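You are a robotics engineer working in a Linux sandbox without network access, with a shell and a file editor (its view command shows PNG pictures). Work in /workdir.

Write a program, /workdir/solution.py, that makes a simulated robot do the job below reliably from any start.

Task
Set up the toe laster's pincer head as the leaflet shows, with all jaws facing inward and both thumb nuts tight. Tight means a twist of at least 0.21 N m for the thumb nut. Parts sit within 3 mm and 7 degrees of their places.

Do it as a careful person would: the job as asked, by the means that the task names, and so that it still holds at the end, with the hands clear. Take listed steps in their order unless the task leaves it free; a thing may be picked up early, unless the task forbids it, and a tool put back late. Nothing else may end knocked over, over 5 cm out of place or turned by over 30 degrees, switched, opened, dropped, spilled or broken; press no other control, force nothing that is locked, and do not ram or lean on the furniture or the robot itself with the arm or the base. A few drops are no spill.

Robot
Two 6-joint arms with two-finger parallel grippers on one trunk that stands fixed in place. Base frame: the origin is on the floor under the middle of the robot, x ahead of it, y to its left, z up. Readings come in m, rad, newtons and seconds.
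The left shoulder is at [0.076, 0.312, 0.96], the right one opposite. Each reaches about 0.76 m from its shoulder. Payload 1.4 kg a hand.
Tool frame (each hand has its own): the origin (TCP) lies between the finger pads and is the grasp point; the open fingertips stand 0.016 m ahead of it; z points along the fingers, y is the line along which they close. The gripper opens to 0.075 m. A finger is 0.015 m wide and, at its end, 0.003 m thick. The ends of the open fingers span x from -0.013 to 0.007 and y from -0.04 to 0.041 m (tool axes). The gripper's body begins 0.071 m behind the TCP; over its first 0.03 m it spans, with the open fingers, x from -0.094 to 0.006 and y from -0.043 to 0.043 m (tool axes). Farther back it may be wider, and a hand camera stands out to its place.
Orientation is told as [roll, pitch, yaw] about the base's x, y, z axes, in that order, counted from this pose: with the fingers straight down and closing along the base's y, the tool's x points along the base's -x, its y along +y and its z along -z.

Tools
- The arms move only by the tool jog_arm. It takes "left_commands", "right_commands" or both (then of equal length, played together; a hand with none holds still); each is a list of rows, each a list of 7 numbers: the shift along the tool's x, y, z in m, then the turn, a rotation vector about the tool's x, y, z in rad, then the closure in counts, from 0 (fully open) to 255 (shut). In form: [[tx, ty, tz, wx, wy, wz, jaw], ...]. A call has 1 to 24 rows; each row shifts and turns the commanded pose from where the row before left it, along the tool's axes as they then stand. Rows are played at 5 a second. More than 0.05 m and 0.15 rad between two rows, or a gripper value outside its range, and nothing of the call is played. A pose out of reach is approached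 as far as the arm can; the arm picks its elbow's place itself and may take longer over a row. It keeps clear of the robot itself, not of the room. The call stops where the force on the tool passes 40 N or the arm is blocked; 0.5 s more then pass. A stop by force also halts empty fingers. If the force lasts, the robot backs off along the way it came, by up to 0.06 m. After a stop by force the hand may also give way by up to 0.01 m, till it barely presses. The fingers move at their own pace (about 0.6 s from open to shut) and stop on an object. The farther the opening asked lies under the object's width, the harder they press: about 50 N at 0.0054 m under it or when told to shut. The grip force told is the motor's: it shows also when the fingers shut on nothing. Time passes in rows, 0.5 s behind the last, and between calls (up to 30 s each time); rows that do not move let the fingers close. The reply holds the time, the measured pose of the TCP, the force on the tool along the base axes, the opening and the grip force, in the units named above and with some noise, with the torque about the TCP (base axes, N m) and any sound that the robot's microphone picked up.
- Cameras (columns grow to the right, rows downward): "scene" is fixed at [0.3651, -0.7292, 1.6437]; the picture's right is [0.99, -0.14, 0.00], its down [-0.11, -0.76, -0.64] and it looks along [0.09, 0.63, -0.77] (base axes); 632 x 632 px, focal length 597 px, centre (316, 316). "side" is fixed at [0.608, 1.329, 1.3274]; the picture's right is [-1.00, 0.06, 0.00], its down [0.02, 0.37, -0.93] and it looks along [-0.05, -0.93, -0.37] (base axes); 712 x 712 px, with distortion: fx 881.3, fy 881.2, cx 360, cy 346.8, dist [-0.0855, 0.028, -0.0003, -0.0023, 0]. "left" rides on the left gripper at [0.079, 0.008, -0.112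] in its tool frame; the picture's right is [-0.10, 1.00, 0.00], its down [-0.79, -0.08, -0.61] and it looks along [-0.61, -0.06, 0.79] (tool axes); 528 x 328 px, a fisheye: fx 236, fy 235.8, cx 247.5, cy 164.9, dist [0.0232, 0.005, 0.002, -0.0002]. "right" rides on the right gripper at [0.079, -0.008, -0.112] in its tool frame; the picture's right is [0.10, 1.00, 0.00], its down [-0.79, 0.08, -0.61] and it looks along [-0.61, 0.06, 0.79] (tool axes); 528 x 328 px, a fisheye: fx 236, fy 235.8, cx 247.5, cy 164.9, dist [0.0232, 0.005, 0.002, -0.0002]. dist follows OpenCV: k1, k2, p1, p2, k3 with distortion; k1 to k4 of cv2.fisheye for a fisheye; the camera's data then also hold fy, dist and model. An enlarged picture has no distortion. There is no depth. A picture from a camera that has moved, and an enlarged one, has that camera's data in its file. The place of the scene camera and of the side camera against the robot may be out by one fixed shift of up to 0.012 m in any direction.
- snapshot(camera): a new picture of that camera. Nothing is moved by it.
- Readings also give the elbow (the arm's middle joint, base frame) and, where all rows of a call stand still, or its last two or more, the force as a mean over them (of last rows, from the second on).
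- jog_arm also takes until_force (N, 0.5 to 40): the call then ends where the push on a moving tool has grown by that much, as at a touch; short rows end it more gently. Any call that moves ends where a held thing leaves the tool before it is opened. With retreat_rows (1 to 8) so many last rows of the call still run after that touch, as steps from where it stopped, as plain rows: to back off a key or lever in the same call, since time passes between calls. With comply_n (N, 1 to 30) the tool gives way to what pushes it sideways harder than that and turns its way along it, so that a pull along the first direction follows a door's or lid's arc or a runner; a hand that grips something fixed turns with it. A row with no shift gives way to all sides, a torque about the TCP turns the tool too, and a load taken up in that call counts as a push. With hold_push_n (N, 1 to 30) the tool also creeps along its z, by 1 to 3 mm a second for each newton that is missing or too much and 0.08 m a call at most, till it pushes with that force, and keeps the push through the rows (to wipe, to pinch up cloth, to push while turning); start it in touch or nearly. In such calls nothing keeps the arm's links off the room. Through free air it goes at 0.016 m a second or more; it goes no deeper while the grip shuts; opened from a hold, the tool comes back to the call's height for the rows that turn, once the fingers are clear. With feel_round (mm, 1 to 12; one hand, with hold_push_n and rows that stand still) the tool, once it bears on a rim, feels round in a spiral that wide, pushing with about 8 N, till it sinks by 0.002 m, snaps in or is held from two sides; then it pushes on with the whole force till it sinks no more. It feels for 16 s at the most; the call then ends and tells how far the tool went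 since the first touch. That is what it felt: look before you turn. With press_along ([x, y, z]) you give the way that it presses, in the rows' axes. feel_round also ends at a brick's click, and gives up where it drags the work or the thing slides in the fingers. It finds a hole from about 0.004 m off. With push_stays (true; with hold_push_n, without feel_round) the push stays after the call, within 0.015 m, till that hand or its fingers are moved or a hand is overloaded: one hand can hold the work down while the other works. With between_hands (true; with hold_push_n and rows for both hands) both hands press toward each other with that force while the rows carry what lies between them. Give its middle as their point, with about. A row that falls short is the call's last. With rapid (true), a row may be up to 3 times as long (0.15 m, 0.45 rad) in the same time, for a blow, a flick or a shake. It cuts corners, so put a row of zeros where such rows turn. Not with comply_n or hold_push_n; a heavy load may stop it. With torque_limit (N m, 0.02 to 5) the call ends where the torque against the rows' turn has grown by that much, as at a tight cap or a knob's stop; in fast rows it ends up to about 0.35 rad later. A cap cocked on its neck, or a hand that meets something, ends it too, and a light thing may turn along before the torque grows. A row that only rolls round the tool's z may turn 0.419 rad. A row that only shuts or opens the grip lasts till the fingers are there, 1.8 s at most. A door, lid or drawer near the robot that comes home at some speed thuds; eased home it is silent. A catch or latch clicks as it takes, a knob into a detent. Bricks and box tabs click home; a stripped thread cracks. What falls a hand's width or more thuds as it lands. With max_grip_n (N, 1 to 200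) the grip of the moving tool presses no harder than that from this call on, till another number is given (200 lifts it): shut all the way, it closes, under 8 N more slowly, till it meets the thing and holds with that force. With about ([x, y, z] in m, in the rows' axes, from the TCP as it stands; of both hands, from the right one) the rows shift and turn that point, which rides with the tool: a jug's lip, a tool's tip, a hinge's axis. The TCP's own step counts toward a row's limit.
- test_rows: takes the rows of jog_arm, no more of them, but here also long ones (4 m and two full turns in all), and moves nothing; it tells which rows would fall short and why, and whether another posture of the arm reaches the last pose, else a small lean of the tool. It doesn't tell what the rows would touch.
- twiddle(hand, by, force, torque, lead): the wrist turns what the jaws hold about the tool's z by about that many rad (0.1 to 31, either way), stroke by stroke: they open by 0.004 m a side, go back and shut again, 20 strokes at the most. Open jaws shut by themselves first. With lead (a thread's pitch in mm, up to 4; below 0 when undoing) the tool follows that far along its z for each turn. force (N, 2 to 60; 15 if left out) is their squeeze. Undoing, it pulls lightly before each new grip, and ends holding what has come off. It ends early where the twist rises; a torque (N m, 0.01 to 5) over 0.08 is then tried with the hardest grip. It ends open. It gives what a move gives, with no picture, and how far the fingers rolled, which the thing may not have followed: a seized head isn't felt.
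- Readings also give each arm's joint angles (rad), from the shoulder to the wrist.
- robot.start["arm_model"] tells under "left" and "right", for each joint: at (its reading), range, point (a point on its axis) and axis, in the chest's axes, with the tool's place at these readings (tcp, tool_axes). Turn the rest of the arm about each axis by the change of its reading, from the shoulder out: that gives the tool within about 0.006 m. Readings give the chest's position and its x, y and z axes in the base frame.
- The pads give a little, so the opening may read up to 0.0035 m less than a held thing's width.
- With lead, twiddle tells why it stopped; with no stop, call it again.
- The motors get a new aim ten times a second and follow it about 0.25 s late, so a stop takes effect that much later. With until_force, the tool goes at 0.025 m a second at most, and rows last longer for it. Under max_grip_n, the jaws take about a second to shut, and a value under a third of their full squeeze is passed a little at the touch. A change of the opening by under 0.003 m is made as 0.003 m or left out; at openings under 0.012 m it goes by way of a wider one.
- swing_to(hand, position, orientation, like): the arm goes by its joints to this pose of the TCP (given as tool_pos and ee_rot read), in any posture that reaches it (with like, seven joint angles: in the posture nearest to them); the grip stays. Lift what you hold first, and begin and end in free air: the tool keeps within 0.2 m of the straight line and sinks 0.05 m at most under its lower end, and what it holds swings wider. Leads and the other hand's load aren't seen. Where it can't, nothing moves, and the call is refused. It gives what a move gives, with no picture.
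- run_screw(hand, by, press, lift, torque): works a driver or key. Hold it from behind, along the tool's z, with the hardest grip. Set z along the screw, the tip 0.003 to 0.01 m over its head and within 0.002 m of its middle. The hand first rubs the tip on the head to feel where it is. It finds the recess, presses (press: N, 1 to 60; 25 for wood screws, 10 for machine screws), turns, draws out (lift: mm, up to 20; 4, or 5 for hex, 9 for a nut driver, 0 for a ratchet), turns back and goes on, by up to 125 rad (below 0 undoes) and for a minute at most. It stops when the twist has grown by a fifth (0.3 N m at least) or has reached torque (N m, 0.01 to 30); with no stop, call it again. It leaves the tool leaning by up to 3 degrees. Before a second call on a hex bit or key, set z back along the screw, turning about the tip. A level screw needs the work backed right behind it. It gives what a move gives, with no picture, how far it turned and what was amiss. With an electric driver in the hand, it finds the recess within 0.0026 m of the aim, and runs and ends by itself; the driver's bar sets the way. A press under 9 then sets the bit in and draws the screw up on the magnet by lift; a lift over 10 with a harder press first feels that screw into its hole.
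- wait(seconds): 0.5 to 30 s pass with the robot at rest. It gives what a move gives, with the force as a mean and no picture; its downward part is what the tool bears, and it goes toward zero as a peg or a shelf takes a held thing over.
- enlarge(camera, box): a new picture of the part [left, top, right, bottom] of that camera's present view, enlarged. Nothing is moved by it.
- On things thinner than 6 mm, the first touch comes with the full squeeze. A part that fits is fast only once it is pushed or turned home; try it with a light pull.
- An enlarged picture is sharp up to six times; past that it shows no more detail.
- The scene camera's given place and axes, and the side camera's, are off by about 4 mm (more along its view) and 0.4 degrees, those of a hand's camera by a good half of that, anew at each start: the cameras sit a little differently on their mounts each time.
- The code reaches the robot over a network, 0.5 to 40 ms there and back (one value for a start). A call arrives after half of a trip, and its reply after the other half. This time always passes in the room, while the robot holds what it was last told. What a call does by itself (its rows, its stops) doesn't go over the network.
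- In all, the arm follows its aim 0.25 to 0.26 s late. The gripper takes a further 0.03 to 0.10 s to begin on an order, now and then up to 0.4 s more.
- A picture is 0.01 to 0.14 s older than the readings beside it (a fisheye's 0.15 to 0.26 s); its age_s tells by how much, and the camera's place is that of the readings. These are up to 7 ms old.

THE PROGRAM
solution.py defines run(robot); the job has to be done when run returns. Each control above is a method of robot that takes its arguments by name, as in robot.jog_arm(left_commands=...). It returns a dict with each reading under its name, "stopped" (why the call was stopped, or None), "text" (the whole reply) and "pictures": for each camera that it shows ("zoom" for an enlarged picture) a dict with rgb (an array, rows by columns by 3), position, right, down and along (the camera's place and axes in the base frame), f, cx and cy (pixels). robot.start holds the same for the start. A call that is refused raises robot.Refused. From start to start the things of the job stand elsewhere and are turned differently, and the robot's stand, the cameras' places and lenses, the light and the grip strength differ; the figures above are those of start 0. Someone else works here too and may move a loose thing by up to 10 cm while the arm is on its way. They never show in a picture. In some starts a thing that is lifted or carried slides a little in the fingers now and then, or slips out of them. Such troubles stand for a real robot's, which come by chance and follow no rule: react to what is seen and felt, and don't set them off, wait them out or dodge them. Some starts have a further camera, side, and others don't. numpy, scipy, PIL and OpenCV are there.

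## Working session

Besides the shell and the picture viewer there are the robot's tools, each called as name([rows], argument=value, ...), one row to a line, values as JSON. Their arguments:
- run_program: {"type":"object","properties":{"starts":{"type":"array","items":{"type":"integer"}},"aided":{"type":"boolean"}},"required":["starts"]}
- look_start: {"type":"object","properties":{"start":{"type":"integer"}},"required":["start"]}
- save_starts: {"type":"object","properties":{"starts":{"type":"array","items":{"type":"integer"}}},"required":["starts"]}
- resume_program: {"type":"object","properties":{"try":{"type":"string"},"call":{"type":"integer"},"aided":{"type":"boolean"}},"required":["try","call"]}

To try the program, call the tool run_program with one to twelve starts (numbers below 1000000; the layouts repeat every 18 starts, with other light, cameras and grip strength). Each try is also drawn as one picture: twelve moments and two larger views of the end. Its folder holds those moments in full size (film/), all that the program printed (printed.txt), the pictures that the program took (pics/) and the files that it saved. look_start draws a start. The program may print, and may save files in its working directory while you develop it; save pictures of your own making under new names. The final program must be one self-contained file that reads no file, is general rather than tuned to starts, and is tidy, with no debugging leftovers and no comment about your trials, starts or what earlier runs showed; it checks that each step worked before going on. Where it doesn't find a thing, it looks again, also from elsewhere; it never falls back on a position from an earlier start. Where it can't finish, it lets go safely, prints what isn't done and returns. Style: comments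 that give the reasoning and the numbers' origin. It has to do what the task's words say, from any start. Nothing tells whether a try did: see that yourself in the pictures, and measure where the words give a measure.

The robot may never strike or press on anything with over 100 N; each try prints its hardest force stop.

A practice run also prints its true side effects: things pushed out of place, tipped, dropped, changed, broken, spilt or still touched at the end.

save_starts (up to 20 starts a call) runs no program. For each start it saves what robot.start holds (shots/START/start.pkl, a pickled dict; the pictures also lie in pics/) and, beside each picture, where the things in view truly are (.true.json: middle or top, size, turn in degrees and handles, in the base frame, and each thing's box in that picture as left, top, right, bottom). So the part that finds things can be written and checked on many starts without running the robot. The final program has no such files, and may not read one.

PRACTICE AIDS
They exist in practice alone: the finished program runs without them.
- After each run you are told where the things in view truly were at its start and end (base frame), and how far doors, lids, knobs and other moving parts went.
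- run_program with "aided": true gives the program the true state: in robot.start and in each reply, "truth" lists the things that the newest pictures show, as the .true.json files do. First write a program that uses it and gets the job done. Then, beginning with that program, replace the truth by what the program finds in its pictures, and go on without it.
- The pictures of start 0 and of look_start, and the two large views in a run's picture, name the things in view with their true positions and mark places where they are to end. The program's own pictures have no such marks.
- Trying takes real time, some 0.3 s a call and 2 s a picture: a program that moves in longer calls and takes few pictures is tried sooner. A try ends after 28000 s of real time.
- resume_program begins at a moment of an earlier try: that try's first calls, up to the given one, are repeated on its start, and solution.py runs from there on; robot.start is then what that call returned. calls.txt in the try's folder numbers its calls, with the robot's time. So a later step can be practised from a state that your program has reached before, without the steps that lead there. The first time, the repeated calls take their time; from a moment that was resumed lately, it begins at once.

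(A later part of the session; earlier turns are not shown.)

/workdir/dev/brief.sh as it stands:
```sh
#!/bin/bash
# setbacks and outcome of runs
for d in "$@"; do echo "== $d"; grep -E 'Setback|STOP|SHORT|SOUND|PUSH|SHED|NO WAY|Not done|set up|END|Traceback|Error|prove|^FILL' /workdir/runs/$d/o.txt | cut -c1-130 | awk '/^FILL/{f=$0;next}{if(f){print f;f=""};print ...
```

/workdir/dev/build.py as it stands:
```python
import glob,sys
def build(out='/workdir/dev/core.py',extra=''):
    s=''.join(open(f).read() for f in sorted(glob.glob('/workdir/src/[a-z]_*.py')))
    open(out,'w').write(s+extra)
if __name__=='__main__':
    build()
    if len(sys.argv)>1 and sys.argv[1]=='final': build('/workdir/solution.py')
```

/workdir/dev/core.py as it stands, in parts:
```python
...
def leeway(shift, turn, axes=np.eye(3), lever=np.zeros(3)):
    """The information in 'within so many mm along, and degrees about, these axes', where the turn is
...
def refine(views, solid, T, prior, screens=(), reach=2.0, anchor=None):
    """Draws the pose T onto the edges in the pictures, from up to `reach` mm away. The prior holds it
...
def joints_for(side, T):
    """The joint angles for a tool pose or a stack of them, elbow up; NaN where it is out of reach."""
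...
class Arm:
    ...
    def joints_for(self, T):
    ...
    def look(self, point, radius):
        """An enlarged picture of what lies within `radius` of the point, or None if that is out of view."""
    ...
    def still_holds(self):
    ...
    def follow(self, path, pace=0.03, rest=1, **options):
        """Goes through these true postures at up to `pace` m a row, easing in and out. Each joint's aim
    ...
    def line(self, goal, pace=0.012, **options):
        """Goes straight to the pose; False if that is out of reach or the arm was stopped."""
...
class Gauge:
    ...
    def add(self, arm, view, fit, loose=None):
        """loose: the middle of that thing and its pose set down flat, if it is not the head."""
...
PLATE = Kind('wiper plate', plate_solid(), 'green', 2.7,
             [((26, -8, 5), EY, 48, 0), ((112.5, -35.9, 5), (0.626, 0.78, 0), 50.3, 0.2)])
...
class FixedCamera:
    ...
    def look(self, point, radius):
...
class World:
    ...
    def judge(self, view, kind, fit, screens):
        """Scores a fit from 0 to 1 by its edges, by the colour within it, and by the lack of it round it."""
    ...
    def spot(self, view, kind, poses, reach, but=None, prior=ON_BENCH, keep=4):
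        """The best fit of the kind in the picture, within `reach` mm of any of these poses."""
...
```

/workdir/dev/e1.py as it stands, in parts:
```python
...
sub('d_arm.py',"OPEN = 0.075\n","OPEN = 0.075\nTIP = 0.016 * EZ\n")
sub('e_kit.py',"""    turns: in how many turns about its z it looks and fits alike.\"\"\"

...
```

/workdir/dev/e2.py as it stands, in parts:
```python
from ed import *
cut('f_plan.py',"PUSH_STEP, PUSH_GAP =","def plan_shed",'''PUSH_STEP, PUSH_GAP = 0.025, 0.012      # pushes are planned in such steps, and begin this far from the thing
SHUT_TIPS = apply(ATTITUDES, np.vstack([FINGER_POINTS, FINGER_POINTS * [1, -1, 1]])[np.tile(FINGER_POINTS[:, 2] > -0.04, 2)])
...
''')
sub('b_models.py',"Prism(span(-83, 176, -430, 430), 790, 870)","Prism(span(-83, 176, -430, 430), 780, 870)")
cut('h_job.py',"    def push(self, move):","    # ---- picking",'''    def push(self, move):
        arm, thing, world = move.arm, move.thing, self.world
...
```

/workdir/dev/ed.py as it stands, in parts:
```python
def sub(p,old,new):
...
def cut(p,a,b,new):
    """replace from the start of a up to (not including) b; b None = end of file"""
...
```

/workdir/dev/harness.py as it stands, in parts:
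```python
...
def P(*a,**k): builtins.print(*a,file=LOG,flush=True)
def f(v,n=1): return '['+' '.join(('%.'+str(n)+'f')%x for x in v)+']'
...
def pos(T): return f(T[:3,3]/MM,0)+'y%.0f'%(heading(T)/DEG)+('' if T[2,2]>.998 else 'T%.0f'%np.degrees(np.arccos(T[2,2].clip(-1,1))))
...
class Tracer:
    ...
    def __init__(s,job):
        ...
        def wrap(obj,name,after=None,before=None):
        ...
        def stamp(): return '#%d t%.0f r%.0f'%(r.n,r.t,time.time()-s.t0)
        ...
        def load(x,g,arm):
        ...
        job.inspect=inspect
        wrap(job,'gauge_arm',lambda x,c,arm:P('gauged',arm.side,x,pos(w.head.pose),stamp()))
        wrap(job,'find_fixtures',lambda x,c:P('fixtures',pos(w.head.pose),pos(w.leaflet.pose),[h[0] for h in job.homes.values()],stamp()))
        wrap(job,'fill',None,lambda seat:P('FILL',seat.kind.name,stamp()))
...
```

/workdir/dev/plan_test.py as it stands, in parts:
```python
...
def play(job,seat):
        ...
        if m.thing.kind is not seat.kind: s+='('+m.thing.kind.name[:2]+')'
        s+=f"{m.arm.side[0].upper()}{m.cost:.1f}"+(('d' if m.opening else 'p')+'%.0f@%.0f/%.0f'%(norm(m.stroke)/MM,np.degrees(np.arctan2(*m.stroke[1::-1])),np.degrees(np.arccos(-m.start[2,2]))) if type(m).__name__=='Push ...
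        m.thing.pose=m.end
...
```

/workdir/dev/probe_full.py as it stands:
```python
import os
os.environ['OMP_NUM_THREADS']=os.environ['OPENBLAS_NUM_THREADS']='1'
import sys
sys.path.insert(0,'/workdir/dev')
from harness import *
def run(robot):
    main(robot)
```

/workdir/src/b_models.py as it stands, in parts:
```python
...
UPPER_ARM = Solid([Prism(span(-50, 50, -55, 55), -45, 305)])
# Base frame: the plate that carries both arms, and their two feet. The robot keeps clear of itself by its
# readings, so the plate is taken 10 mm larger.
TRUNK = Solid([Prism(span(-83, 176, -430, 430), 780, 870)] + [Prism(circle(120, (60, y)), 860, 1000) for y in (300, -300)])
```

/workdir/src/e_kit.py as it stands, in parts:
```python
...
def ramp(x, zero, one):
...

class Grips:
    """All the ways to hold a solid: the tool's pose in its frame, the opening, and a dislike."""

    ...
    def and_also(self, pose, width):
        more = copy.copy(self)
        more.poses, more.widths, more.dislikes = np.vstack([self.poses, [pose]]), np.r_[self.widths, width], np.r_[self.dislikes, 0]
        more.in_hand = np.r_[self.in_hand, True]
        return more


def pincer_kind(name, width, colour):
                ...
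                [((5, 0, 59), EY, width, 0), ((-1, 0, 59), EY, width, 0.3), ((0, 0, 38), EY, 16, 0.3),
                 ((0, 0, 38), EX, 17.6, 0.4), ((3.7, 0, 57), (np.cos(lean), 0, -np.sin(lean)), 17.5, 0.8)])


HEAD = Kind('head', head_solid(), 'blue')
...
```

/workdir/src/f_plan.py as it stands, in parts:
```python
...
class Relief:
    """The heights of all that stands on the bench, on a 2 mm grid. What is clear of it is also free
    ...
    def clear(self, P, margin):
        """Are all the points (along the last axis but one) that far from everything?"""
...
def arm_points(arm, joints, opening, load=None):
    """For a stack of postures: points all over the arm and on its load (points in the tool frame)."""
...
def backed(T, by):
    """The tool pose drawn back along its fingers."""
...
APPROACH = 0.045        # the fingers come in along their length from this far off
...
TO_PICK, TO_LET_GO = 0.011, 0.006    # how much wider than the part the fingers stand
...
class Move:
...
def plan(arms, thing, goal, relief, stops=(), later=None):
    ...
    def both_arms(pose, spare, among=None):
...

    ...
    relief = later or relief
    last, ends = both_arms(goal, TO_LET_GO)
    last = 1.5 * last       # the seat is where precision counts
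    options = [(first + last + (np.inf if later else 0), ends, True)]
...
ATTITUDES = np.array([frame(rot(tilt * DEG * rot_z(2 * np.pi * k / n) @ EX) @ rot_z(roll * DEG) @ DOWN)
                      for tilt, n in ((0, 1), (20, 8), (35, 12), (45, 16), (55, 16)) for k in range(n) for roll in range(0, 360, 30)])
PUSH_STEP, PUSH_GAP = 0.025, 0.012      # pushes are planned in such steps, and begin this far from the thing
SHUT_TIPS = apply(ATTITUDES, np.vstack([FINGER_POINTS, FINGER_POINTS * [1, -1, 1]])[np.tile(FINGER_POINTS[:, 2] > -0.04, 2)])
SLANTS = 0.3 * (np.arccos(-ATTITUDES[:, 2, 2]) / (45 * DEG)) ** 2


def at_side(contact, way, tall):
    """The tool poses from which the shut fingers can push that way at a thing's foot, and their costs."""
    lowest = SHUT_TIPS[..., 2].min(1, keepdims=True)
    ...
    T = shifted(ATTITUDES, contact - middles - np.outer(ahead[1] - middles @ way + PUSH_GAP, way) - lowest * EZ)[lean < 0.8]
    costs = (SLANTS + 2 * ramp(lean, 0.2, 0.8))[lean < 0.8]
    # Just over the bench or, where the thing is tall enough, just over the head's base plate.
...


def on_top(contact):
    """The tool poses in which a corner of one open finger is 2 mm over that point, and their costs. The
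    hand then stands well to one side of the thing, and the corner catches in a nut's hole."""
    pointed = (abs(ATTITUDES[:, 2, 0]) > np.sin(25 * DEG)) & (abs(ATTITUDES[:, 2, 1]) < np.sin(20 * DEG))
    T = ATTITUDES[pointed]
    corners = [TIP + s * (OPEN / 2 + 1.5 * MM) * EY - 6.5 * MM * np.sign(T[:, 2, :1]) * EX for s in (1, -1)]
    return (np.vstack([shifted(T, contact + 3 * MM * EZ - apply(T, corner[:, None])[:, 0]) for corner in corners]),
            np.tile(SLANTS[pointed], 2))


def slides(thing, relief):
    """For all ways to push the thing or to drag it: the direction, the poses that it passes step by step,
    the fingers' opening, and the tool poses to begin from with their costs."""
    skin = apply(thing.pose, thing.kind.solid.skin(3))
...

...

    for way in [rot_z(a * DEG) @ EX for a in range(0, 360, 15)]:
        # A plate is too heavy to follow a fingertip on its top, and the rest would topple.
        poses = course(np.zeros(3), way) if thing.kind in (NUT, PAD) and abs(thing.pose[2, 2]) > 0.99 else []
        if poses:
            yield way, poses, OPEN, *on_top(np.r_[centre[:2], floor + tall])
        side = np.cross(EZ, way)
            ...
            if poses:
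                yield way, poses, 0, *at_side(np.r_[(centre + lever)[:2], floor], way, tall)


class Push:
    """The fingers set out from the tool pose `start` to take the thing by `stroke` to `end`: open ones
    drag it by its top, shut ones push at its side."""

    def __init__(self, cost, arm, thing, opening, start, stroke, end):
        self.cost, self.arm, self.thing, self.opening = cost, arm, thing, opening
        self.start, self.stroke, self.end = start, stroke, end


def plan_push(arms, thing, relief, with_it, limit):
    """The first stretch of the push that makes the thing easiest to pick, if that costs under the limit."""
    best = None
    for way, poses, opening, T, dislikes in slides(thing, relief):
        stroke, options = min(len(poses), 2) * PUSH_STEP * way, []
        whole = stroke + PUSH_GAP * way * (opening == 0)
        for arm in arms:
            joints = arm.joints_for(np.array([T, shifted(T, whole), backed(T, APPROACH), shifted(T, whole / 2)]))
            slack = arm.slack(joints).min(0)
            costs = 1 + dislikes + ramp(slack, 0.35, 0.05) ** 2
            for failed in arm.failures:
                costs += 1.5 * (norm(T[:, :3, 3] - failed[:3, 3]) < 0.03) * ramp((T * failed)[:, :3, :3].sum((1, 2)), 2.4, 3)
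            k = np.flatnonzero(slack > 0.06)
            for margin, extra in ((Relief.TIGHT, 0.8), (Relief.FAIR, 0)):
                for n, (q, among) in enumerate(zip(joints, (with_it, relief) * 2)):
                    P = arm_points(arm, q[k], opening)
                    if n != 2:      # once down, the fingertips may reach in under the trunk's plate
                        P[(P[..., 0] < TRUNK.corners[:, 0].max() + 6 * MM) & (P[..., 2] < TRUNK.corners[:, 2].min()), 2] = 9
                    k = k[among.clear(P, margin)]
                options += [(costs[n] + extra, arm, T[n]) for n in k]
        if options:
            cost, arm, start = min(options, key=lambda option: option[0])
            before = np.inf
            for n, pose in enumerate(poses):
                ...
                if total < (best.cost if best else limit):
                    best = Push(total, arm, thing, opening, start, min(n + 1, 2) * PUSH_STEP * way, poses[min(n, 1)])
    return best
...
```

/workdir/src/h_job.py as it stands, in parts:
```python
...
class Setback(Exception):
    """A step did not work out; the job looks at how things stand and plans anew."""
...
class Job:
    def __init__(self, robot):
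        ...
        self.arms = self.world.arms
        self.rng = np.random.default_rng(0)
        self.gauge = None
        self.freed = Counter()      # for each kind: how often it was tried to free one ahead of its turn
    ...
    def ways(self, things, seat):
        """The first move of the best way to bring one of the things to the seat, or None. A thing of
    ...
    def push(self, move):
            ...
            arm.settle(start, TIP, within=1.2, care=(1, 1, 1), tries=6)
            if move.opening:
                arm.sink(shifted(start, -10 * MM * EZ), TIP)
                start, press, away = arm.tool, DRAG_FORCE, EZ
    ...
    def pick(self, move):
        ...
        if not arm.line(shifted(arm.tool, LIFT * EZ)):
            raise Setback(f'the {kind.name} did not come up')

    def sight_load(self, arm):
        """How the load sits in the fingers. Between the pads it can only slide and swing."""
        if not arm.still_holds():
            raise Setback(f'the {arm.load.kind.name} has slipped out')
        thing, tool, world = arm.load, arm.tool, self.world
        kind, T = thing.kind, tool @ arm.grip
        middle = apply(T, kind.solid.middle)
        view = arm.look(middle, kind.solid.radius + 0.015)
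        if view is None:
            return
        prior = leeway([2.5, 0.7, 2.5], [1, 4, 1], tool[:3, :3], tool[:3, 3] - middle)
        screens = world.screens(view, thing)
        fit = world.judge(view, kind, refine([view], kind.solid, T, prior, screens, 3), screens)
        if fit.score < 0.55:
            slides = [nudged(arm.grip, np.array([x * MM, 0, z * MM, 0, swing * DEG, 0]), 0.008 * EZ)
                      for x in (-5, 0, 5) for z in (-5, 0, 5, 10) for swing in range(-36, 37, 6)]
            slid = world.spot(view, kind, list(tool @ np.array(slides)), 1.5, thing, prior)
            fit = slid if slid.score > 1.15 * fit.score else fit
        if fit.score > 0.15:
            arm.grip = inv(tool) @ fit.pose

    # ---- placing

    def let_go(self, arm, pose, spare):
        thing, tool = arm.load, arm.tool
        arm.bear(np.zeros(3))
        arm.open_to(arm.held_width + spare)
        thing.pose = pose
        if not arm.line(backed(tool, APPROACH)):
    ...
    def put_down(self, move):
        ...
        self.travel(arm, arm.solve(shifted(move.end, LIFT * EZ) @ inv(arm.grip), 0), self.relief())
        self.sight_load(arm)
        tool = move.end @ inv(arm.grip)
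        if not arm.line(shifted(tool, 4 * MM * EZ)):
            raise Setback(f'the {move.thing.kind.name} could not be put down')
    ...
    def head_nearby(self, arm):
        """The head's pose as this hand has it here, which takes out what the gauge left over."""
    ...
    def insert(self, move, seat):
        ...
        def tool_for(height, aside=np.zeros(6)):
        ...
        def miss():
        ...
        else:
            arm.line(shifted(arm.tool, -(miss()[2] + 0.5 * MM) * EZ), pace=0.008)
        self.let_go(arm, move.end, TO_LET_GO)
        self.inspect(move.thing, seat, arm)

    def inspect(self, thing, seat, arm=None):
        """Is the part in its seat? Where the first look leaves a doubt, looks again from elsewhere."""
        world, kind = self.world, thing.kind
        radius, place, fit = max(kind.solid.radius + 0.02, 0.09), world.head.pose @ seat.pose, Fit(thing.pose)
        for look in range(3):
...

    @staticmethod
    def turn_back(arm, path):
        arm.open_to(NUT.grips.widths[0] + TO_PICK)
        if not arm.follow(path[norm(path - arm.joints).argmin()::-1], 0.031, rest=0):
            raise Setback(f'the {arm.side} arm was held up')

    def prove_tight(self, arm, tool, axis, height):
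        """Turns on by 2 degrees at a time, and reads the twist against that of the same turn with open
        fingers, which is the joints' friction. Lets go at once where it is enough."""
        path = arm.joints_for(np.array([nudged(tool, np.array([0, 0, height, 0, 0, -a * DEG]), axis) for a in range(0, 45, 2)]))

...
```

```bash
cd /workdir/dev; cat ed.py; cp -r ../src ../src_before_drag; cat > e3.py <<'E'
from ed import *
# ---- trunk, diagonal pinches
sub('b_models.py','''# Base frame: the plate that carries both arms, and their two feet. The robot keeps clear of itself by its
# readings, so the plate is taken 10 mm larger.
TRUNK = Solid([Prism(span(-83, 176, -430, 430), 780, 870)]''','''# Base frame: the plate that carries both arms, and their two feet. The robot keeps clear of itself by its
# readings, so the plate is taken 6 mm larger.
TRUNK = Solid([Prism(span(-83, 172, -430, 430), 790, 870)]''')
sub('e_kit.py','''                 ((0, 0, 38), EX, 17.6, 0.4), ((3.7, 0, 57), (np.cos(lean), 0, -np.sin(lean)), 17.5, 0.8)])
''','''                 ((0, 0, 38), EX, 17.6, 0.4), ((3.7, 0, 57), (np.cos(lean), 0, -np.sin(lean)), 17.5, 0.8)]
                + [((7.3, 0, 65), (21.5, s * width, 0), np.hypot(21.5, width), SHAKY) for s in (1, -1)])
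''')
sub('e_kit.py','''class Grips:
''','''SHAKY = 3      # the dislike of a grip by two edges: it will do to get a thing out of a corner, but not to seat it


class Grips:
''')
sub('e_kit.py','''        more.poses, more.widths, more.dislikes = np.vstack([self.poses, [pose]]), np.r_[self.widths, width], np.r_[self.dislikes, 0]
        more.in_hand = np.r_[self.in_hand, True]
''','''        more.poses, more.widths = np.vstack([self.poses, [pose]]), np.r_[self.widths, width]
        more.dislikes, more.in_hand = np.r_[self.dislikes, self.dislikes[self.widths == width].min()], np.r_[self.in_hand, True]
''')
sub('f_plan.py','''    last, ends = both_arms(goal, TO_LET_GO)
''','''    last, ends = both_arms(goal, TO_LET_GO, np.tile(grips.dislikes < SHAKY, len(arms)))
''')
sub('h_job.py','''            raise Setback(f'the {kind.name} did not come up')
''','''            raise Setback(f'the {kind.name} did not come up')
        if apply(thing.pose, kind.solid.corners)[:, 0].min() < TRUNK.corners[:, 0].max() + 10 * MM:
            arm.line(shifted(arm.tool, 10 * MM * EX))       # or it would scrape up along the trunk
''')
# ---- drags
cut('f_plan.py','def on_top(contact):','def slides(thing','''def on_top(contact):
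    """Tool poses in which the corner of one fingertip is 3 mm over that point, their costs, and the
    openings. They are drawn at random, since it may be a narrow gap that the hand has to reach through."""
    T = np.tile(np.eye(4), (20000, 1, 1))
    T[:, :3, :3] = Rotation.from_quat(RANDOM.normal(size=(len(T), 4))).as_matrix()
    T = T[T[:, 2, 2] < -0.5]
    openings, sides = RANDOM.choice(np.linspace(0, OPEN, 6), len(T)), RANDOM.choice([1, -1], len(T))
    corners = TIP + np.outer(sides * (openings / 2 + 1.5 * MM), EY) - np.outer((T[:, 2, 0] / 0.2).clip(-1, 1) * 6.5 * MM, EX)
    return shifted(T, contact + 3 * MM * EZ - apply(T, corners[:, None])[:, 0]), slant(T), openings


''')
sub('f_plan.py','''SLANTS = 0.3 * (np.arccos(-ATTITUDES[:, 2, 2]) / (45 * DEG)) ** 2

''','''

def slant(T):
    return 0.3 * (np.arccos(-T[:, 2, 2]) / (45 * DEG)) ** 2

''')
sub('f_plan.py','''at a thing's foot, and their costs."""''','''at a thing's foot, and their costs."""''')
sub('f_plan.py','(SLANTS + 2 * ramp','(slant(ATTITUDES) + 2 * ramp')
sub('f_plan.py','''    the fingers' opening, and the tool poses to begin from with their costs."""''','''    whether it is a drag, and the tool poses to begin from with their costs and the fingers' openings."""''')
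sub('f_plan.py','''        # A plate is too heavy to follow a fingertip on its top, and the rest would topple.
''','''        # A plate is too heavy to follow a fingertip on its top, and the rest would topple; so would a
        # nut, which stands on its collar, if the fingertip were not behind its middle.
''')
sub('f_plan.py','''yield way, poses, OPEN, *on_top(np.r_[centre[:2], floor + tall])''','''yield way, poses, True, *on_top(np.r_[centre[:2], floor + tall] - 7 * MM * way)''')
sub('f_plan.py','''yield way, poses, 0, *at_side(np.r_[(centre + lever)[:2], floor], way, tall)''','''yield way, poses, False, *at_side(np.r_[(centre + lever)[:2], floor], way, tall), 0''')
cut('f_plan.py','class Push:','            before = np.inf','''class Push:
    """The fingers set out from the tool pose `start` to take the thing by `stroke` to `end`: they drag it
    by its top, or push at its side."""

    def __init__(self, cost, arm, thing, drags, opening, start, stroke, end):
        self.cost, self.arm, self.thing, self.drags, self.opening = cost, arm, thing, drags, opening
        self.start, self.stroke, self.end = start, stroke, end


def plan_push(arms, thing, relief, with_it, limit):
    """The first stretch of the push that makes the thing easiest to pick, if that costs under the limit."""
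    best = None
    for way, poses, drags, T, dislikes, openings in slides(thing, relief):
        whole = (min(len(poses), 2) * PUSH_STEP + PUSH_GAP * (not drags)) * way
        openings, options = np.broadcast_to(openings, len(T)), []
        for arm in arms:
            joints = arm.joints_for(np.array([T, shifted(T, whole), backed(T, APPROACH), shifted(T, whole / 2)]))
            slack = arm.slack(joints).min(0)
            costs = 1 + dislikes + ramp(slack, 0.35, 0.05) ** 2
            for failed in arm.failures:
                costs += 1.5 * (norm(T[:, :3, 3] - failed[:3, 3]) < 0.03) * ramp((T * failed)[:, :3, :3].sum((1, 2)), 2.4, 3)
            k = np.flatnonzero(slack > 0.06)
            k = k[costs[k].argsort()[:400]]
            for margin, extra in ((Relief.TIGHT, 1), (Relief.FAIR, 0.3), (Relief.AMPLE, 0)):
                for q, among in zip(joints, (with_it, relief) * 2):
                    k = k[among.clear(arm_points(arm, q[k], openings[k]), margin)]
                k = k[:60]
                options += [(costs[n] + extra, arm, openings[n], T[n]) for n in k[:1]]
        if options:
            cost, arm, opening, start = min(options, key=lambda option: option[0])
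''')
sub('f_plan.py','Push(total, arm, thing, opening,','Push(total, arm, thing, drags, opening,')
sub('h_job.py','            if move.opening:\n','            if move.drags:\n')
sub('h_job.py','        self.rng = np.random.default_rng(0)\n','')
s=open('/workdir/src/h_job.py').read().replace('self.rng','RANDOM');open('/workdir/src/h_job.py','w').write(s)
# ---- load sighting, rocking
cut('h_job.py','    def sight_load(self, arm):','    # ---- placing','''    def sight_load(self, arm):
        """How the load sits in the fingers; False if that can't be made out. Between the pads it can only
        slide and swing."""
        if not arm.still_holds():
            raise Setback(f'the {arm.load.kind.name} has slipped out')
        thing, tool, world = arm.load, arm.tool, self.world
        kind, T = thing.kind, tool @ arm.grip
        middle = apply(T, kind.solid.middle)
        view = arm.look(middle, kind.solid.radius + 0.015)
        if view is None:
            return True
        prior = leeway([2.5, 0.7, 2.5], [1, 4, 1], tool[:3, :3], tool[:3, 3] - middle)
        screens = world.screens(view, thing)
        fits = [world.judge(view, kind, refine([view], kind.solid, T, prior, screens, 3), screens)]
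        # A pose that shows few edges, as a plate seen edge-on, fits nearly anything.
        if fits[0].score < 0.55 or fits[0].points < 100:
            for swing in sorted(range(-72, 73, 6), key=abs):
                slides = [tool @ nudged(arm.grip, np.array([x * MM, 0, z * MM, 0, swing * DEG, 0]), 0.008 * EZ)
                          for x in (-5, 0, 5) for z in (-5, 0, 5, 10)]
                fits.append(world.spot(view, kind, slides, 1.5, thing, prior, keep=1))
                if swing >= 12 and any(fit.match > 0.7 and fit.points > 100 for fit in fits):
                    break
        fit = max(fits, key=lambda fit: fit.score * fit.points ** 0.3 * (1.15 if fit is fits[0] else 1))
        if fit.score > 0.15:
            arm.grip = inv(tool) @ fit.pose
        return fit.score > 0.15

''')
sub('h_job.py','''                self.sight_load(arm)
                head = self.head_nearby(arm)
                goal =''','''                if not self.sight_load(arm):
                    raise Setback(f'the {seat.kind.name} has swung out of sight')
                head = self.head_nearby(arm)
                goal =''')
sub('h_job.py','''            arm.line(shifted(arm.tool, -(miss()[2] + 0.5 * MM) * EZ), pace=0.008)
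''','''            arm.line(shifted(arm.tool, -(miss()[2] + 0.5 * MM) * EZ), pace=0.008)
            for _ in range(3):
                self.sight_load(arm)
                if miss()[2] > 1.5 * MM:
                    self.rock(arm, tool_for(-3 * MM), (head @ place)[:3, 3])
                else:
                    break
''')
sub('h_job.py','''    def inspect(self, thing''','''    @staticmethod
    def rock(arm, tool, pivot):
        """Tilts round in a spiral, out to 3 degrees and back. A part that jams on its pegs does so at a tilt
        of about 2 degrees, and slides on each time that it passes level."""
        turn = np.linspace(0, 6 * np.pi, 40)
        tilts = 3 * DEG * np.sin(turn / 6)[:, None] * np.c_[np.cos(turn), np.sin(turn)]
        path = arm.joints_for(np.array([nudged(tool, np.r_[0, 0, 0, tilt, 0], pivot) for tilt in tilts]))
        arm.follow(path[arm.slack(path) > -0.01], 0.008)

    def inspect(self, thing''')
sub('h_job.py','''        self.sight_load(arm)
        move = self.ways([arm.load], seat)
        if move is None:''','''        move = self.ways([arm.load], seat) if self.sight_load(arm) else None
        if move is None:''')
E
python3 e3.py; grep -n 'MM, DEG\|^MM\|^DEG\|^EX\|^BENCH' ../src/a_geom.py; sed -n 1,45p ../src/a_geom.py
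```

```text
def sub(p,old,new):
    p='/workdir/src/'+p if '/' not in p else p
    s=open(p).read();assert s.count(old)>=1,(p,old);open(p,'w').write(s.replace(old,new))
def cut(p,a,b,new):
    """replace from the start of a up to (not including) b; b None = end of file"""
    p='/workdir/src/'+p if '/' not in p else p
    s=open(p).read();i=s.index(a);j=len(s) if b is None else s.index(b,i+1);open(p,'w').write(s[:i]+new+s[j:])
16:MM = 0.001
17:DEG = np.pi / 180
18:EX, EY, EZ = np.eye(3)
19:BENCH = 0.74    # height of the bench top over the floor
"""Sets up the toe laster's pincer head in the leaflet's order.

Every part is known by its shape. The cameras find it by laying that shape over their pictures; the
head, which is bolted down, doubles as the gauge that shows how far the arms' readings are out. A
planner picks the arm and the grip, with a stop on the bench where no one grip serves both ends.
"""
import copy
from collections import Counter

import cv2
import numpy as np
from numpy.lib.stride_tricks import sliding_window_view
from scipy.spatial import ConvexHull
from scipy.spatial.transform import Rotation

MM = 0.001
DEG = np.pi / 180
EX, EY, EZ = np.eye(3)
BENCH = 0.74    # height of the bench top over the floor


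# ================================================================ frames

def rot(vector):
    return Rotation.from_rotvec(vector).as_matrix()


def rot_z(a):
    c, s = np.cos(a), np.sin(a)
    return np.array([[c, -s, 0], [s, c, 0], [0, 0, 1]])


def frame(R=None, p=(0, 0, 0)):
    T = np.eye(4)
    if R is not None:
        T[:3, :3] = R
    T[:3, 3] = p
    return T


def level(x, y, z, turn=0.0):
    """A frame given in mm and degrees, turned about the vertical only."""
    return frame(rot_z(turn * DEG), np.array([x, y, z]) * MM)
```

```bash
cd /workdir/dev; export OMP_NUM_THREADS=1 OPENBLAS_NUM_THREADS=1; cat > e4.py <<'E'
from ed import *
sub('a_geom.py','''over the floor
''','''over the floor
RANDOM = np.random.default_rng(0)
''')
sub('h_job.py','''            for _ in range(3):
                self.sight_load(arm)
                if miss()[2] > 1.5 * MM:
                    self.rock(arm, tool_for(-3 * MM), (head @ place)[:3, 3])
                else:
                    break
''','''        # The other parts drop the last bit by themselves; a plate's weight hangs to one side and jams it.
        for _ in range(3 * (seat.kind is PLATE)):
            self.sight_load(arm)
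            if miss()[2] < 1.5 * MM:
                break
            self.rock(arm, tool_for(-3 * MM), (head @ place)[:3, 3])
''')
sub('h_job.py','A part that jams on its pegs does so at a tilt\n        of about 2 degrees','A plate jams on its pegs at a tilt\n        of about 2 degrees')
sub('/workdir/dev/plan_test.py',"'d' if m.opening else 'p'","'d%d_'%(m.opening/MM) if m.drags else 'p'")
sub('/workdir/dev/harness.py',"pos(w.head.pose),stamp()))\n        wrap(job,'find","pos(w.head.pose),f(arm.errors[24:27]/MM,0),f(arm.errors[:6]/DEG),stamp()))\n        wrap(job,'rock',None,lambda *a:P('  ROCK',stamp()))\n        wrap(job,'find")
E
python3 e4.py; python3 build.py; sed -i 's/PUSH|SHED/PUSH|ROCK|SHED/' brief.sh; (python3 plan_test.py 11:-6:0 11:0:-4 11:8:0 > /tmp/a.txt 2>&1 &  python3 plan_test.py 10:8:-3 10:14:4 10:22:0 > /tmp/b.txt 2>&1; wait); cat /tmp/a.txt /tmp/b.txt
```

```text
11:-6:0: to:R0.3/0 co:R3.7/24 co:FAIL[[0,0],[25,44]] si:R0.1/0 si:R0.1/0 si:R1.0/0 si:L4.0/20>L0.8/10 in:L5.3/0>L1.8/10 la:R0.6/0 wi:L6.2/0>L1.8/0 wi:R1.8/0 th:R0.7/10~l34 th:R1.0/10~r34 36s
11:0:-4: to:R0.1/10 co:R3.8/24 co:R12.4/20>R1.4/0 si:R0.1/0 si:R0.1/0 si:R0.7/10 si:L4.0/10>L0.9/20 in:L5.3/0>L1.8/10 la:R0.6/0 wi:L6.2/0>L1.8/0 wi:R1.8/0 th:R0.8/10~l34 th:R1.2/10~r34 40s
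11:8:0: to:R0.1/10 co:R3.8/24 co:L7.2/24 si:R0.3/0 si:R0.1/0 si:R0.8/10 si:L4.0/10>L0.9/20 in:L5.3/0>L1.8/10 la:R0.6/0 wi:L6.2/0>L1.8/0 wi:R1.8/0 th:R0.8/10~l34 th:R1.3/10~r34 34s
10:8:-3: to:(in)L3.1d45_50@120/39>(in)L2.3d75_50@180/20>(th)R3.3d75_50@-90/55>R4.3/0>R0.9/30 co:R3.8/29 co:L6.9/10>R3.8/29 si:R1.4/30 si:R3.2/29 si:L3.2/0>R0.2/10 si:R4.5/45 in:L4.1/40 la:R1.2/10 wi:L14.3/40>L8.2/20>L3.0/30 wi:R2.4/10 th:R2.4/30~l26 th:R4.6/50~r34 42s
10:14:4: to:(in)L3.1d15_50@150/38>(in)L2.2d60_50@165/15>(th)R3.7d30_50@-90/49>R4.5/0>R1.1/30 co:R3.9/29 co:L7.0/10>R3.9/29 si:R1.7/30 si:R3.3/29 si:L3.3/0>R0.3/10 si:L3.1/0>R0.1/10 in:L5.0/40 la:R1.2/10 wi:L14.4/40>L8.3/20>L3.0/30 wi:R2.5/20 th:R2.4/30~l26 th:R4.7/50~r32 46s
10:22:0: to:(in)L3.4d75_50@150/47>(in)L2.2d60_50@165/24>(th)R5.3d30_50@-75/47>R4.6/0>R1.2/40 co:R3.9/29 co:L7.1/10>R3.9/29 si:R2.0/30 si:R3.3/29 si:L3.6/0>R0.6/10 si:L3.1/0>R0.1/10 in:L5.2/50 la:R1.2/10 wi:L16.2/40>L10.0/30>L4.7/50 wi:R2.5/20 th:R2.4/30~l26 th:R4.3/50~r31 40s
```

```bash
cd /workdir/dev && python3 build.py && cp probe_full.py ../solution.py
```

```text
(no output)
```

run_program(starts=[119,118], aided=true)

```text
start 119: the program ran to its end; ended at 1564 s after 987 calls; force stops 0; side effects: none; picture: runs/044_start119/film.png
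truly, at the start (base frame, m): toe pincer middle [0.238, -0.145, 0.777], turned -144.0 degrees; corner pincer middle [0.184, 0.035, 0.777], turned 43.0 degrees; corner pincer middle [0.323, -0.497, 0.777], turned 37.0 degrees; side pincer middle [0.212, 0.261, 0.783], turned -83.0 degrees; side pincer middle [0.243, -0.266, 0.783], turned -82.0 degrees; side pincer middle [0.223, 0.169, 0.783], turned -83.0 degrees; side pincer middle [0.229, 0.124, 0.783], turned -83.0 degrees; insole pad middle [0.4, 0.387, 0.75], turned 156.0 degrees; last guide middle [0.449, -0.217, 0.759], turned -118.0 degrees; wiper plate middle [0.385, 0.163, 0.745], turned 107.0 degrees; wiper plate middle [0.42, -0.377, 0.745], turned 90.0 degrees; thumb nut middle [0.568, -0.093, 0.748], turned 70.0 degrees; thumb nut middle [0.568, -0.201, 0.748], turned 132.0 degrees; pincer holder middle [0.225, 0.193, 0.75], turned -83.0 degrees; pincer holder middle [0.254, -0.32, 0.75], turned -82.0 degrees
truly, at the end (base frame, m): toe pincer middle [0.448, -0.05, 0.789], turned -90.0 degrees; corner pincer middle [0.432, -0.085, 0.789], turned -137.0 degrees; corner pincer middle [0.432, -0.016, 0.789], turned -43.0 degrees; side pincer middle [0.354, -0.104, 0.789], turned 170.0 degrees; side pincer middle [0.395, -0.103, 0.789], turned -167.0 degrees; side pincer middle [0.355, 0.004, 0.789], turned 11.0 degrees; side pincer middle [0.395, 0.003, 0.789], turned -14.0 degrees; insole pad middle [0.385, -0.05, 0.8], turned -90.0 degrees; last guide middle [0.29, -0.05, 0.799], turned -90.0 degrees; wiper plate middle [0.415, 0.02, 0.833], turned -90.0 degrees; wiper plate middle [0.416, -0.12, 0.833], turned 90.0 degrees; thumb nut middle [0.347, -0.162, 0.846], turned -113.0 degrees; thumb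 nut middle [0.347, 0.062, 0.846], turned 23.0 degrees; pincer holder middle [0.254, -0.32, 0.75], turned -82.0 degrees; pincer holder middle [0.225, 0.193, 0.75], turned -83.0 degrees

start 118: the program ran to its end; ended at 2079 s after 1340 calls; force stops 0; side effects: none; picture: runs/044_start118/film.png
truly, at the start (base frame, m): toe pincer middle [0.462, -0.257, 0.777], turned 64.0 degrees; corner pincer middle [0.543, 0.193, 0.777], turned 179.0 degrees; corner pincer middle [0.486, -0.323, 0.777], turned -55.0 degrees; side pincer middle [0.381, 0.279, 0.783], turned -99.0 degrees; side pincer middle [0.36, -0.359, 0.783], turned -66.0 degrees; side pincer middle [0.367, 0.188, 0.783], turned -99.0 degrees; side pincer middle [0.36, 0.143, 0.783], turned -99.0 degrees; insole pad middle [0.665, 0.064, 0.75], turned -171.0 degrees; last guide middle [0.375, -0.112, 0.759], turned 144.0 degrees; wiper plate middle [0.695, 0.287, 0.745], turned 100.0 degrees; wiper plate middle [0.563, -0.434, 0.745], turned 86.0 degrees; thumb nut middle [0.69, -0.161, 0.748], turned -18.0 degrees; thumb nut middle [0.606, -0.283, 0.748], turned 35.0 degrees; pincer holder middle [0.386, -0.407, 0.75], turned -66.0 degrees; pincer holder middle [0.375, 0.21, 0.75], turned -99.0 degrees
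truly, at the end (base frame, m): toe pincer middle [0.599, -0.1, 0.789], turned -90.0 degrees; corner pincer middle [0.582, -0.134, 0.789], turned -137.0 degrees; corner pincer middle [0.582, -0.065, 0.789], turned -43.0 degrees; side pincer middle [0.505, -0.046, 0.789], turned 10.0 degrees; side pincer middle [0.546, -0.047, 0.789], turned -13.0 degrees; side pincer middle [0.505, -0.154, 0.789], turned 170.0 degrees; side pincer middle [0.545, -0.153, 0.789], turned -167.0 degrees; insole pad middle [0.535, -0.1, 0.8], turned -90.0 degrees; last guide middle [0.44, -0.1, 0.799], turned -90.0 degrees; wiper plate middle [0.564, -0.03, 0.833], turned -91.0 degrees; wiper plate middle [0.565, -0.17, 0.833], turned 90.0 degrees; thumb nut middle [0.497, -0.212, 0.846], turned -44.0 degrees; thumb nut middle [0.497, 0.012, 0.846], turned 30.0 degrees
```

```bash
cd /workdir/dev; ./brief.sh 044_start119 044_start118; grep -h gauged ../runs/044_start11[89]/o.txt
```

```text
== 044_start119
FILL corner pincer #132 t186 r228
Setback: the corner pincer is not where it was.
FILL thumb nut #579 t738 r1067
   prove False #737 t1087 r1477
   prove False #769 t1131 r1532
      STOP#773 jog_arm stopped in row 11 (left hand): the torque grew by the amount asked; the commanded pose is now the measured 
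   prove True #787 t1162 r1570
FILL thumb nut #790 t1165 r1573
   prove False #925 t1476 r1971
   prove False #958 t1521 r2036
      STOP#961 jog_arm stopped in row 8 (right hand): the torque grew by the amount asked; the commanded pose is now the measured 
   prove True #982 t1555 r2086
The head is set up and both thumb nuts are tight.
END #987 t1564
== 044_start118
FILL toe pincer #69 t95 r117
  PUSH insole pad left [670 66 740]y-81 -> [627 91 740]y-81 cost 3.0 tool [683 61 791]y-91T136 #69 t95 r119
  PUSH thumb nut right [697 -164 740]y-1 -> [697 -214 740]y-1 cost 3.4 tool [697 -158 782]y120T133 #88 t132 r154
  PUSH insole pad left [631 87 739]y-82 -> [583 100 739]y-82 cost 2.3 tool [604 91 770]y-23T155 #107 t174 r193
  PUSH thumb nut right [695 -166 740]y0 -> [695 -216 740]y0 cost 3.0 tool [694 -159 782]y135T131 #133 t227 r242
FILL corner pincer #260 t381 r460
      STOP#277 jog_arm stopped in row 15 (left hand): the held thing left the tool; the commanded pose is now the measured one
Setback: the left arm was held up.
      STOP#328 jog_arm stopped in row 7 (left hand): the held thing left the tool; the commanded pose is now the measured one
Setback: the left arm was held up.
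FILL wiper plate #697 t913 r1221
Setback: the wiper plate is not where it was.
  PUSH wiper plate left [842 291 745]y-171 -> [822 310 745]y-149 cost 4.9 tool [718 374 759]y-120T145 #712 t940 r1255
  PUSH wiper plate left [826 305 740]y-150 -> [789 321 740]y-130 cost 3.5 tool [683 342 759]y30T145 #729 t977 r1293
  PUSH wiper plate left [813 313 740]y-134 -> [805 337 740]y-148 cost 3.7 tool [737 215 755]y90T125 #747 t1010 r1323
  ROCK #903 t1180 r1514
FILL thumb nut #947 t1234 r1578
      STOP#1131 jog_arm stopped in row 23 (right hand): the torque grew by the amount asked; the commanded pose is now the measure
   prove True #1142 t1624 r2052
FILL thumb nut #1145 t1627 r2056
      STOP#1157 jog_arm stopped in row 6 (right hand): the held thing left the tool; the commanded pose is now the measured one
Setback: the thumb nut did not come up.
  PUSH thumb nut right [693 -209 740]y3 -> [693 -259 740]y3 cost 2.9 tool [687 -202 777]y137T132 #1167 t1661 r2096
      STOP#1322 jog_arm stopped in row 12 (right hand): the torque grew by the amount asked; the commanded pose is now the measure
   prove True #1335 t2067 r2606
The head is set up and both thumb nuts are tight.
END #1340 t2079
gauged left 9 [543 -104 740]y0 [-11 -1 1] [-0.1 0.3 -0.5 -3.8 -0.0 3.8] #25 t40 r43
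gauged right 9 [542 -103 740]y0 [4 -1 -0] [0.5 -0.1 -0.9 -1.1 1.4 -2.5] #48 t88 r90
gauged left 9 [385 -54 740]y0 [16 -4 -6] [0.0 -0.6 -0.8 4.4 0.2 -1.0] #26 t48 r49
gauged right 9 [386 -53 740]y0 [-1 -6 -1] [-0.6 -0.1 -0.5 -0.6 -2.4 -0.1] #48 t98 r95
```

```bash
cd /workdir/dev; cat > dead.py <<'E'
import ast,re,collections
s=open('core.py').read();t=ast.parse(s)
uses=collections.Counter()
for n in ast.walk(t):
    if isinstance(n,ast.Name) and isinstance(n.ctx,ast.Load): uses[n.id]+=1
    if isinstance(n,ast.Attribute) and isinstance(n.ctx,ast.Load): uses[n.attr]+=1
defs=set()
for n in ast.walk(t):
    if isinstance(n,(ast.FunctionDef,ast.ClassDef)): defs.add(n.name)
    if isinstance(n,ast.Name) and isinstance(n.ctx,ast.Store): defs.add(n.id)
    if isinstance(n,ast.Attribute) and isinstance(n.ctx,ast.Store): defs.add(n.attr)
print('never read:',sorted(d for d in defs if not uses[d]))
for f in ast.walk(t):
    if isinstance(f,ast.FunctionDef):
        names={n.id for n in ast.walk(f) if isinstance(n,ast.Name) and isinstance(n.ctx,ast.Load)}
        st={n.id for n in ast.walk(f) if isinstance(n,ast.Name) and isinstance(n.ctx,ast.Store)}|{a.arg for a in f.args.args}
        if st-names-{'_'}: print('unused in',f.name,st-names-{'_'})
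        # defaults never overridden
        args=[a.arg for a in f.args.args];off=1 if args[:1]==['self'] else 0
        calls=[c for c in ast.walk(t) if isinstance(c,ast.Call) and (getattr(c.func,'id',None)==f.name or getattr(c.func,'attr',None)==f.name)]
        for i,a in enumerate(args):
            if i>=len(args)-len(f.args.defaults) and calls and not any(len(c.args)>i-off or any(isinstance(x,ast.Starred) for x in c.args) or any(k.arg==a for k in c.keywords) for c in calls): print('default only',f.name,a)
print('long lines',[(i+1,len(l)) for i,l in enumerate(s.split('\n')) if len(l)>135])
E
python3 dead.py; grep -n 'refine(' core.py | cut -c1-120; sed -n 46,266p ../src/a_geom.py
```

```text
never read: ['_', '__init__']
default only refine anchor
default only sink step
default only add loose
unused in travel {'self'}
unused in rise {'self'}
unused in viewpoints {'self'}
unused in let_go {'self'}
long lines [(321, 139), (1361, 136), (1728, 149), (1777, 136), (2044, 141), (2074, 137), (2304, 137)]
505:def refine(views, solid, T, prior, screens=(), reach=2.0, anchor=None):
1648:            fits.append(self.judge(view, kind, refine([view], kind.solid, T, prior, screens, reach=4), screens))
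1664:        return max([refine([view], HEAD.solid, T, leeway([20, 20, 5], [0.5, 0.5, 5]), screens, 10) for T in poses]
1676:            poses = [refine([view], HEAD.solid, P, leeway(shift, turn), screens, 14).pose for P in poses]
1677:        return max((refine([view], HEAD.solid, P, leeway(shift, turn), screens, 3) for P in poses), key=lambda fit:
1697:                fit = refine([view], LEAFLET.solid, T, leeway([40, 40, 4], [0.5, 0.5, 5]), screens, reach)
2165:        fits = [world.judge(view, kind, refine([view], kind.solid, T, prior, screens, 3), screens)]
2287:            fit = max((world.judge(view, kind, refine([view], kind.solid, shifted(place @ level(0, 0, 0, turn), hei

def inv(T):
    return frame(T[:3, :3].T, -T[:3, :3].T @ T[:3, 3])


def apply(T, P):
    """Points P in the frame T; T may be a stack of frames."""
    if T.ndim == 2:
        return np.asarray(P) @ T[:3, :3].T + T[:3, 3]
    return P @ np.swapaxes(T[..., :3, :3], -1, -2) + T[..., None, :3, 3]


def shifted(T, d):
    T = T.copy()
    T[..., :3, 3] += d
    return T


def nudged(T, x, about=None):
    """T turned by x[3:] about a point (its origin if none) and shifted by x[:3], in the parent's axes."""
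    about = T[:3, 3] if about is None else about
    R = rot(x[3:6])
    return frame(R, about + x[:3] - R @ about) @ T


def gap(A, B, point=(0, 0, 0)):
    """The nudge that takes B to A, told for a point that rides with them."""
    return np.r_[apply(A, point) - apply(B, point), Rotation.from_matrix(A[:3, :3] @ B[:3, :3].T).as_rotvec()]


def norm(v):
    return np.linalg.norm(v, axis=-1)


def unit(v):
    return v / (norm(v)[..., None] + 1e-12)


def heading(T):
    return np.arctan2(T[1, 0] - T[0, 1], T[0, 0] + T[1, 1])


def swing_onto(a, b):
    """The least rotation that takes the direction a to b."""
    a, b = unit(np.asarray(a, float)), unit(np.asarray(b, float))
    axis = np.cross(a, b)
    if norm(axis) < 1e-6:
        axis = np.cross(a, EY if abs(a[1]) < 0.9 else EX) * 1e-6
    return rot(unit(axis) * np.arccos(np.clip(a @ b, -1, 1)))


# ================================================================ solids

def box_ring(w, d, at=(0, 0), turn=0.0, corner=0.0):
    """Outline of a w by d rectangle, with rounded corners if asked."""
    pts = []
    for k, (sx, sy) in enumerate([(1, 1), (-1, 1), (-1, -1), (1, -1)]):
        for a in (np.linspace(0, 1, 6) + k) * np.pi / 2 if corner else [0]:
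            pts.append([sx * (w / 2 - corner) + corner * np.cos(a), sy * (d / 2 - corner) + corner * np.sin(a)])
    return np.array(pts) @ rot_z(turn * DEG)[:2, :2].T + at


def span(x0, x1, y0, y1):
    return box_ring(abs(x1 - x0), abs(y1 - y0), ((x0 + x1) / 2, (y0 + y1) / 2))


def arc(a, b, start, end, n, at=(0, 0)):
    t = np.linspace(start, end, n)
    return np.c_[a * np.cos(t), b * np.sin(t)] + at


def circle(d, at=(0, 0), n=20):
    return arc(d / 2, d / 2, 0, 2 * np.pi, n + 1, at)[:-1]


def strung(A, B, step):
    """Evenly spaced points on the lines from A to B, and the line of each."""
    count = np.maximum(1, np.round(norm(B - A) / step).astype(int))
    line = np.repeat(np.arange(len(A)), count)
    part = (np.arange(len(line)) - np.repeat(np.cumsum(count) - count, count) + 0.5) / count[line]
    return A[line] + part[:, None] * (B - A)[line], line


class Prism:
    """An outline (mm) with holes, drawn out along z from z0 to z1 and then set in place by pose.

    taper: the upper end's outline, where it differs (convex outlines only). fillet: radius of
    rounded edges. hide: the edges that are not to be looked for ('b'ottom, 't'op, 's'ide).
    painted: it has the colour by which its thing is known."""

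    def __init__(self, outline, z0, z1, painted=True, holes=(), pose=None, taper=None, fillet=0.0, hide=''):
        def oriented(ring, sign):
            ring = np.asarray(ring, float) * MM
            area = np.sum(ring[:, 0] * np.roll(ring[:, 1], -1) - ring[:, 1] * np.roll(ring[:, 0], -1))
            return ring if area * sign > 0 else ring[::-1]
        self.low = [oriented(outline, 1)] + [oriented(h, -1) for h in holes]
        self.high = self.low if taper is None else [oriented(taper, 1)]
        self.z0, self.z1, self.painted = z0 * MM, z1 * MM, painted
        self.pose = np.eye(4) if pose is None else pose
        self.back = inv(self.pose)
        self.fillet, self.hide = fillet * MM, hide
        self.a = np.vstack(self.low)
        self.b = np.vstack([np.roll(r, -1, 0) for r in self.low])
        ends = np.vstack([self.lifted(self.low[0], self.z0), self.lifted(self.high[0], self.z1)])
        self.lo, self.hi = ends.min(0), ends.max(0)
        self.corners = apply(self.pose, ends)
        self.convex = cv2.isContourConvex((self.low[0] / MM).astype(np.float32))
        self.planes = None if taper is None else np.unique(ConvexHull(ends).equations.round(7), axis=0)

    @staticmethod
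    def lifted(ring, z):
        return np.c_[ring, np.full(len(ring), z)]

    def edges(self):
        """Rows of: both ends, the normals of the two faces that meet there, the fillet, painted."""
        rows = [np.zeros((0, 14))]
        for low, high in zip(self.low, self.high):
            A, B = self.lifted(low, self.z0), self.lifted(high, self.z1)
            A2, B2 = np.roll(A, -1, 0), np.roll(B, -1, 0)
            wall = unit(np.cross(unit(A2 - A), B - A))
            up = np.tile(EZ, (len(A), 1))
            for tag, row in (('b', [A, A2, wall, -up]), ('t', [B, B2, wall, up]),
                             ('s', [A, B, wall, np.roll(wall, 1, 0)])):
                if tag not in self.hide:
                    rows.append(np.c_[apply(self.pose, row[0]), apply(self.pose, row[1]),
                                      row[2] @ self.pose[:3, :3].T, row[3] @ self.pose[:3, :3].T,
                                      np.full(len(A), 0 if tag == 'b' else self.fillet),
                                      np.full(len(A), self.painted)])
        return np.vstack(rows)

    def skin(self, step):
        """Points all over the surface, about `step` apart; holes count as filled."""
        pts = []
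        for t in np.linspace(0, 1, int(np.ceil((self.z1 - self.z0) / step)) + 1):
            ring = self.lifted(self.low[0] + t * (self.high[0] - self.low[0]), self.z0 + t * (self.z1 - self.z0))
            pts += [strung(ring, np.roll(ring, -1, 0), step)[0]] + ([ring] if len(ring) < 8 else [])
            if t in (0, 1):
                grid = np.mgrid[self.lo[0] + step / 2:self.hi[0]:step, self.lo[1] + step / 2:self.hi[1]:step]
                grid = grid.reshape(2, -1).T
                pts.append(self.lifted(grid[inside(grid, ring[:, :2], np.roll(ring[:, :2], -1, 0))], ring[0, 2]))
        return apply(self.pose, np.vstack(pts))

    def blocks(self, P, eye):
        """For each point: does this prism lie between it and the eye?"""
        P = apply(self.back, P)
        V = apply(self.back, eye) - P + 1e-12
        if self.planes is not None:
            rate = V @ self.planes[:, :3].T + 1e-15
            t = -(P @ self.planes[:, :3].T + self.planes[:, 3]) / rate
            return np.where(rate < 0, t, 0).max(1).clip(0) < np.where(rate > 0, t, 1).min(1).clip(None, 1)
        t0, t1 = (self.lo - P) / V, (self.hi - P) / V
        ta, tb = np.minimum(t0, t1).max(1).clip(0), np.maximum(t0, t1).min(1).clip(None, 1)
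        hit = ta < tb
        k = np.flatnonzero(hit)
        if len(k):
            q0, q1 = P[k, :2] + ta[k, None] * V[k, :2], P[k, :2] + tb[k, None] * V[k, :2]
            d, e = q1 - q0, self.b - self.a
            wx, wy = self.a[:, 0] - q0[:, :1], self.a[:, 1] - q0[:, 1:]
            det = d[:, :1] * e[:, 1] - d[:, 1:] * e[:, 0] + 1e-18
            t, u = (wx * e[:, 1] - wy * e[:, 0]) / det, (wx * d[:, 1:] - wy * d[:, :1]) / det
            hit[k] = ((t > 0) & (t < 1) & (u >= 0) & (u <= 1)).any(1) | inside((q0 + q1) / 2, self.a, self.b)
        return hit


def inside(Q, a, b):
    """Which of the points Q lie within the outline whose sides run from a to b."""
    x, y = Q[:, :1], Q[:, 1:2]
    crossed = (a[:, 1] > y) != (b[:, 1] > y)
    at = a[:, 0] + (y - a[:, 1]) * (b[:, 0] - a[:, 0]) / (b[:, 1] - a[:, 1] + 1e-15)
    return (crossed & (x < at)).sum(1) % 2 == 1


class Solid:
    """A union of prisms, with points strung along its edges every `step` mm. Broken edges show
    `bevel` mm inside the sharp ones."""

    def __init__(self, prisms, step=1.5, bevel=0.0):
        self.prisms, self.bevel = prisms, bevel * MM
        rows = np.vstack([p.edges() for p in prisms])
        self.P, line = strung(rows[:, :3], rows[:, 3:6], step * MM)
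        rows = rows[line]
        self.along = unit(rows[:, 3:6] - rows[:, :3])
        self.n1, self.n2, self.fillet, self.painted = rows[:, 6:9], rows[:, 9:12], rows[:, 12], rows[:, 13] > 0
        # Faces that meet at under 25 degrees are a curved wall: they show an edge only in outline.
        self.sharp = ((self.n1 * self.n2).sum(1) < np.cos(25 * DEG)) & (self.fillet == 0)
        self.corners = np.vstack([p.corners for p in prisms])
        self.middle = (self.corners.min(0) + self.corners.max(0)) / 2
        self.radius = norm(self.corners - self.middle).max()
        self.skins = {}

    def skin(self, step):
        if step not in self.skins:
            self.skins[step] = np.vstack([p.skin(step * MM) for p in self.prisms])
        return self.skins[step]

    def blocks(self, P, eye):
        hit = np.zeros(len(P), bool)
        ray = unit(P - eye)
        k = np.flatnonzero(norm(np.cross(ray, self.middle - eye)) < self.radius)
        for prism in self.prisms:
            if len(k):
                hit[k] = prism.blocks(P[k], eye)
                k = k[~hit[k]]
        return hit

    def seen_from(self, eye, every=1):
        """The edge points that show from there: indices, places, and the way out of the solid across
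        the line of sight (zero for a crease that has the solid on both sides)."""
        k = np.arange(0, len(self.P), every)
        V = unit(eye - self.P[k])
        f1, f2 = (self.n1[k] * V).sum(1) > 0, (self.n2[k] * V).sum(1) > 0
        shows = (f1 != f2) | (f1 & f2 & self.sharp[k])
        k, V, outline = k[shows], V[shows], (f1 != f2)[shows]
        both = self.n1[k] + self.n2[k]
        shows = ~self.blocks(self.P[k] + 0.25 * MM * unit(both) + 0.3 * MM * V, eye)
        k, V, outline, both = k[shows], V[shows], outline[shows], both[shows]
        # On a rounded edge the outline lies where the line of sight grazes the rounding.
        out = unit(np.cross(self.along[k], V))
        out *= np.sign((out * both).sum(1))[:, None]
        centre = both / (1 + (self.n1[k] * self.n2[k]).sum(1))[:, None].clip(0.2)
        P = self.P[k] + self.fillet[k, None] * (out - centre) - self.bevel * (both - unit(both))
```

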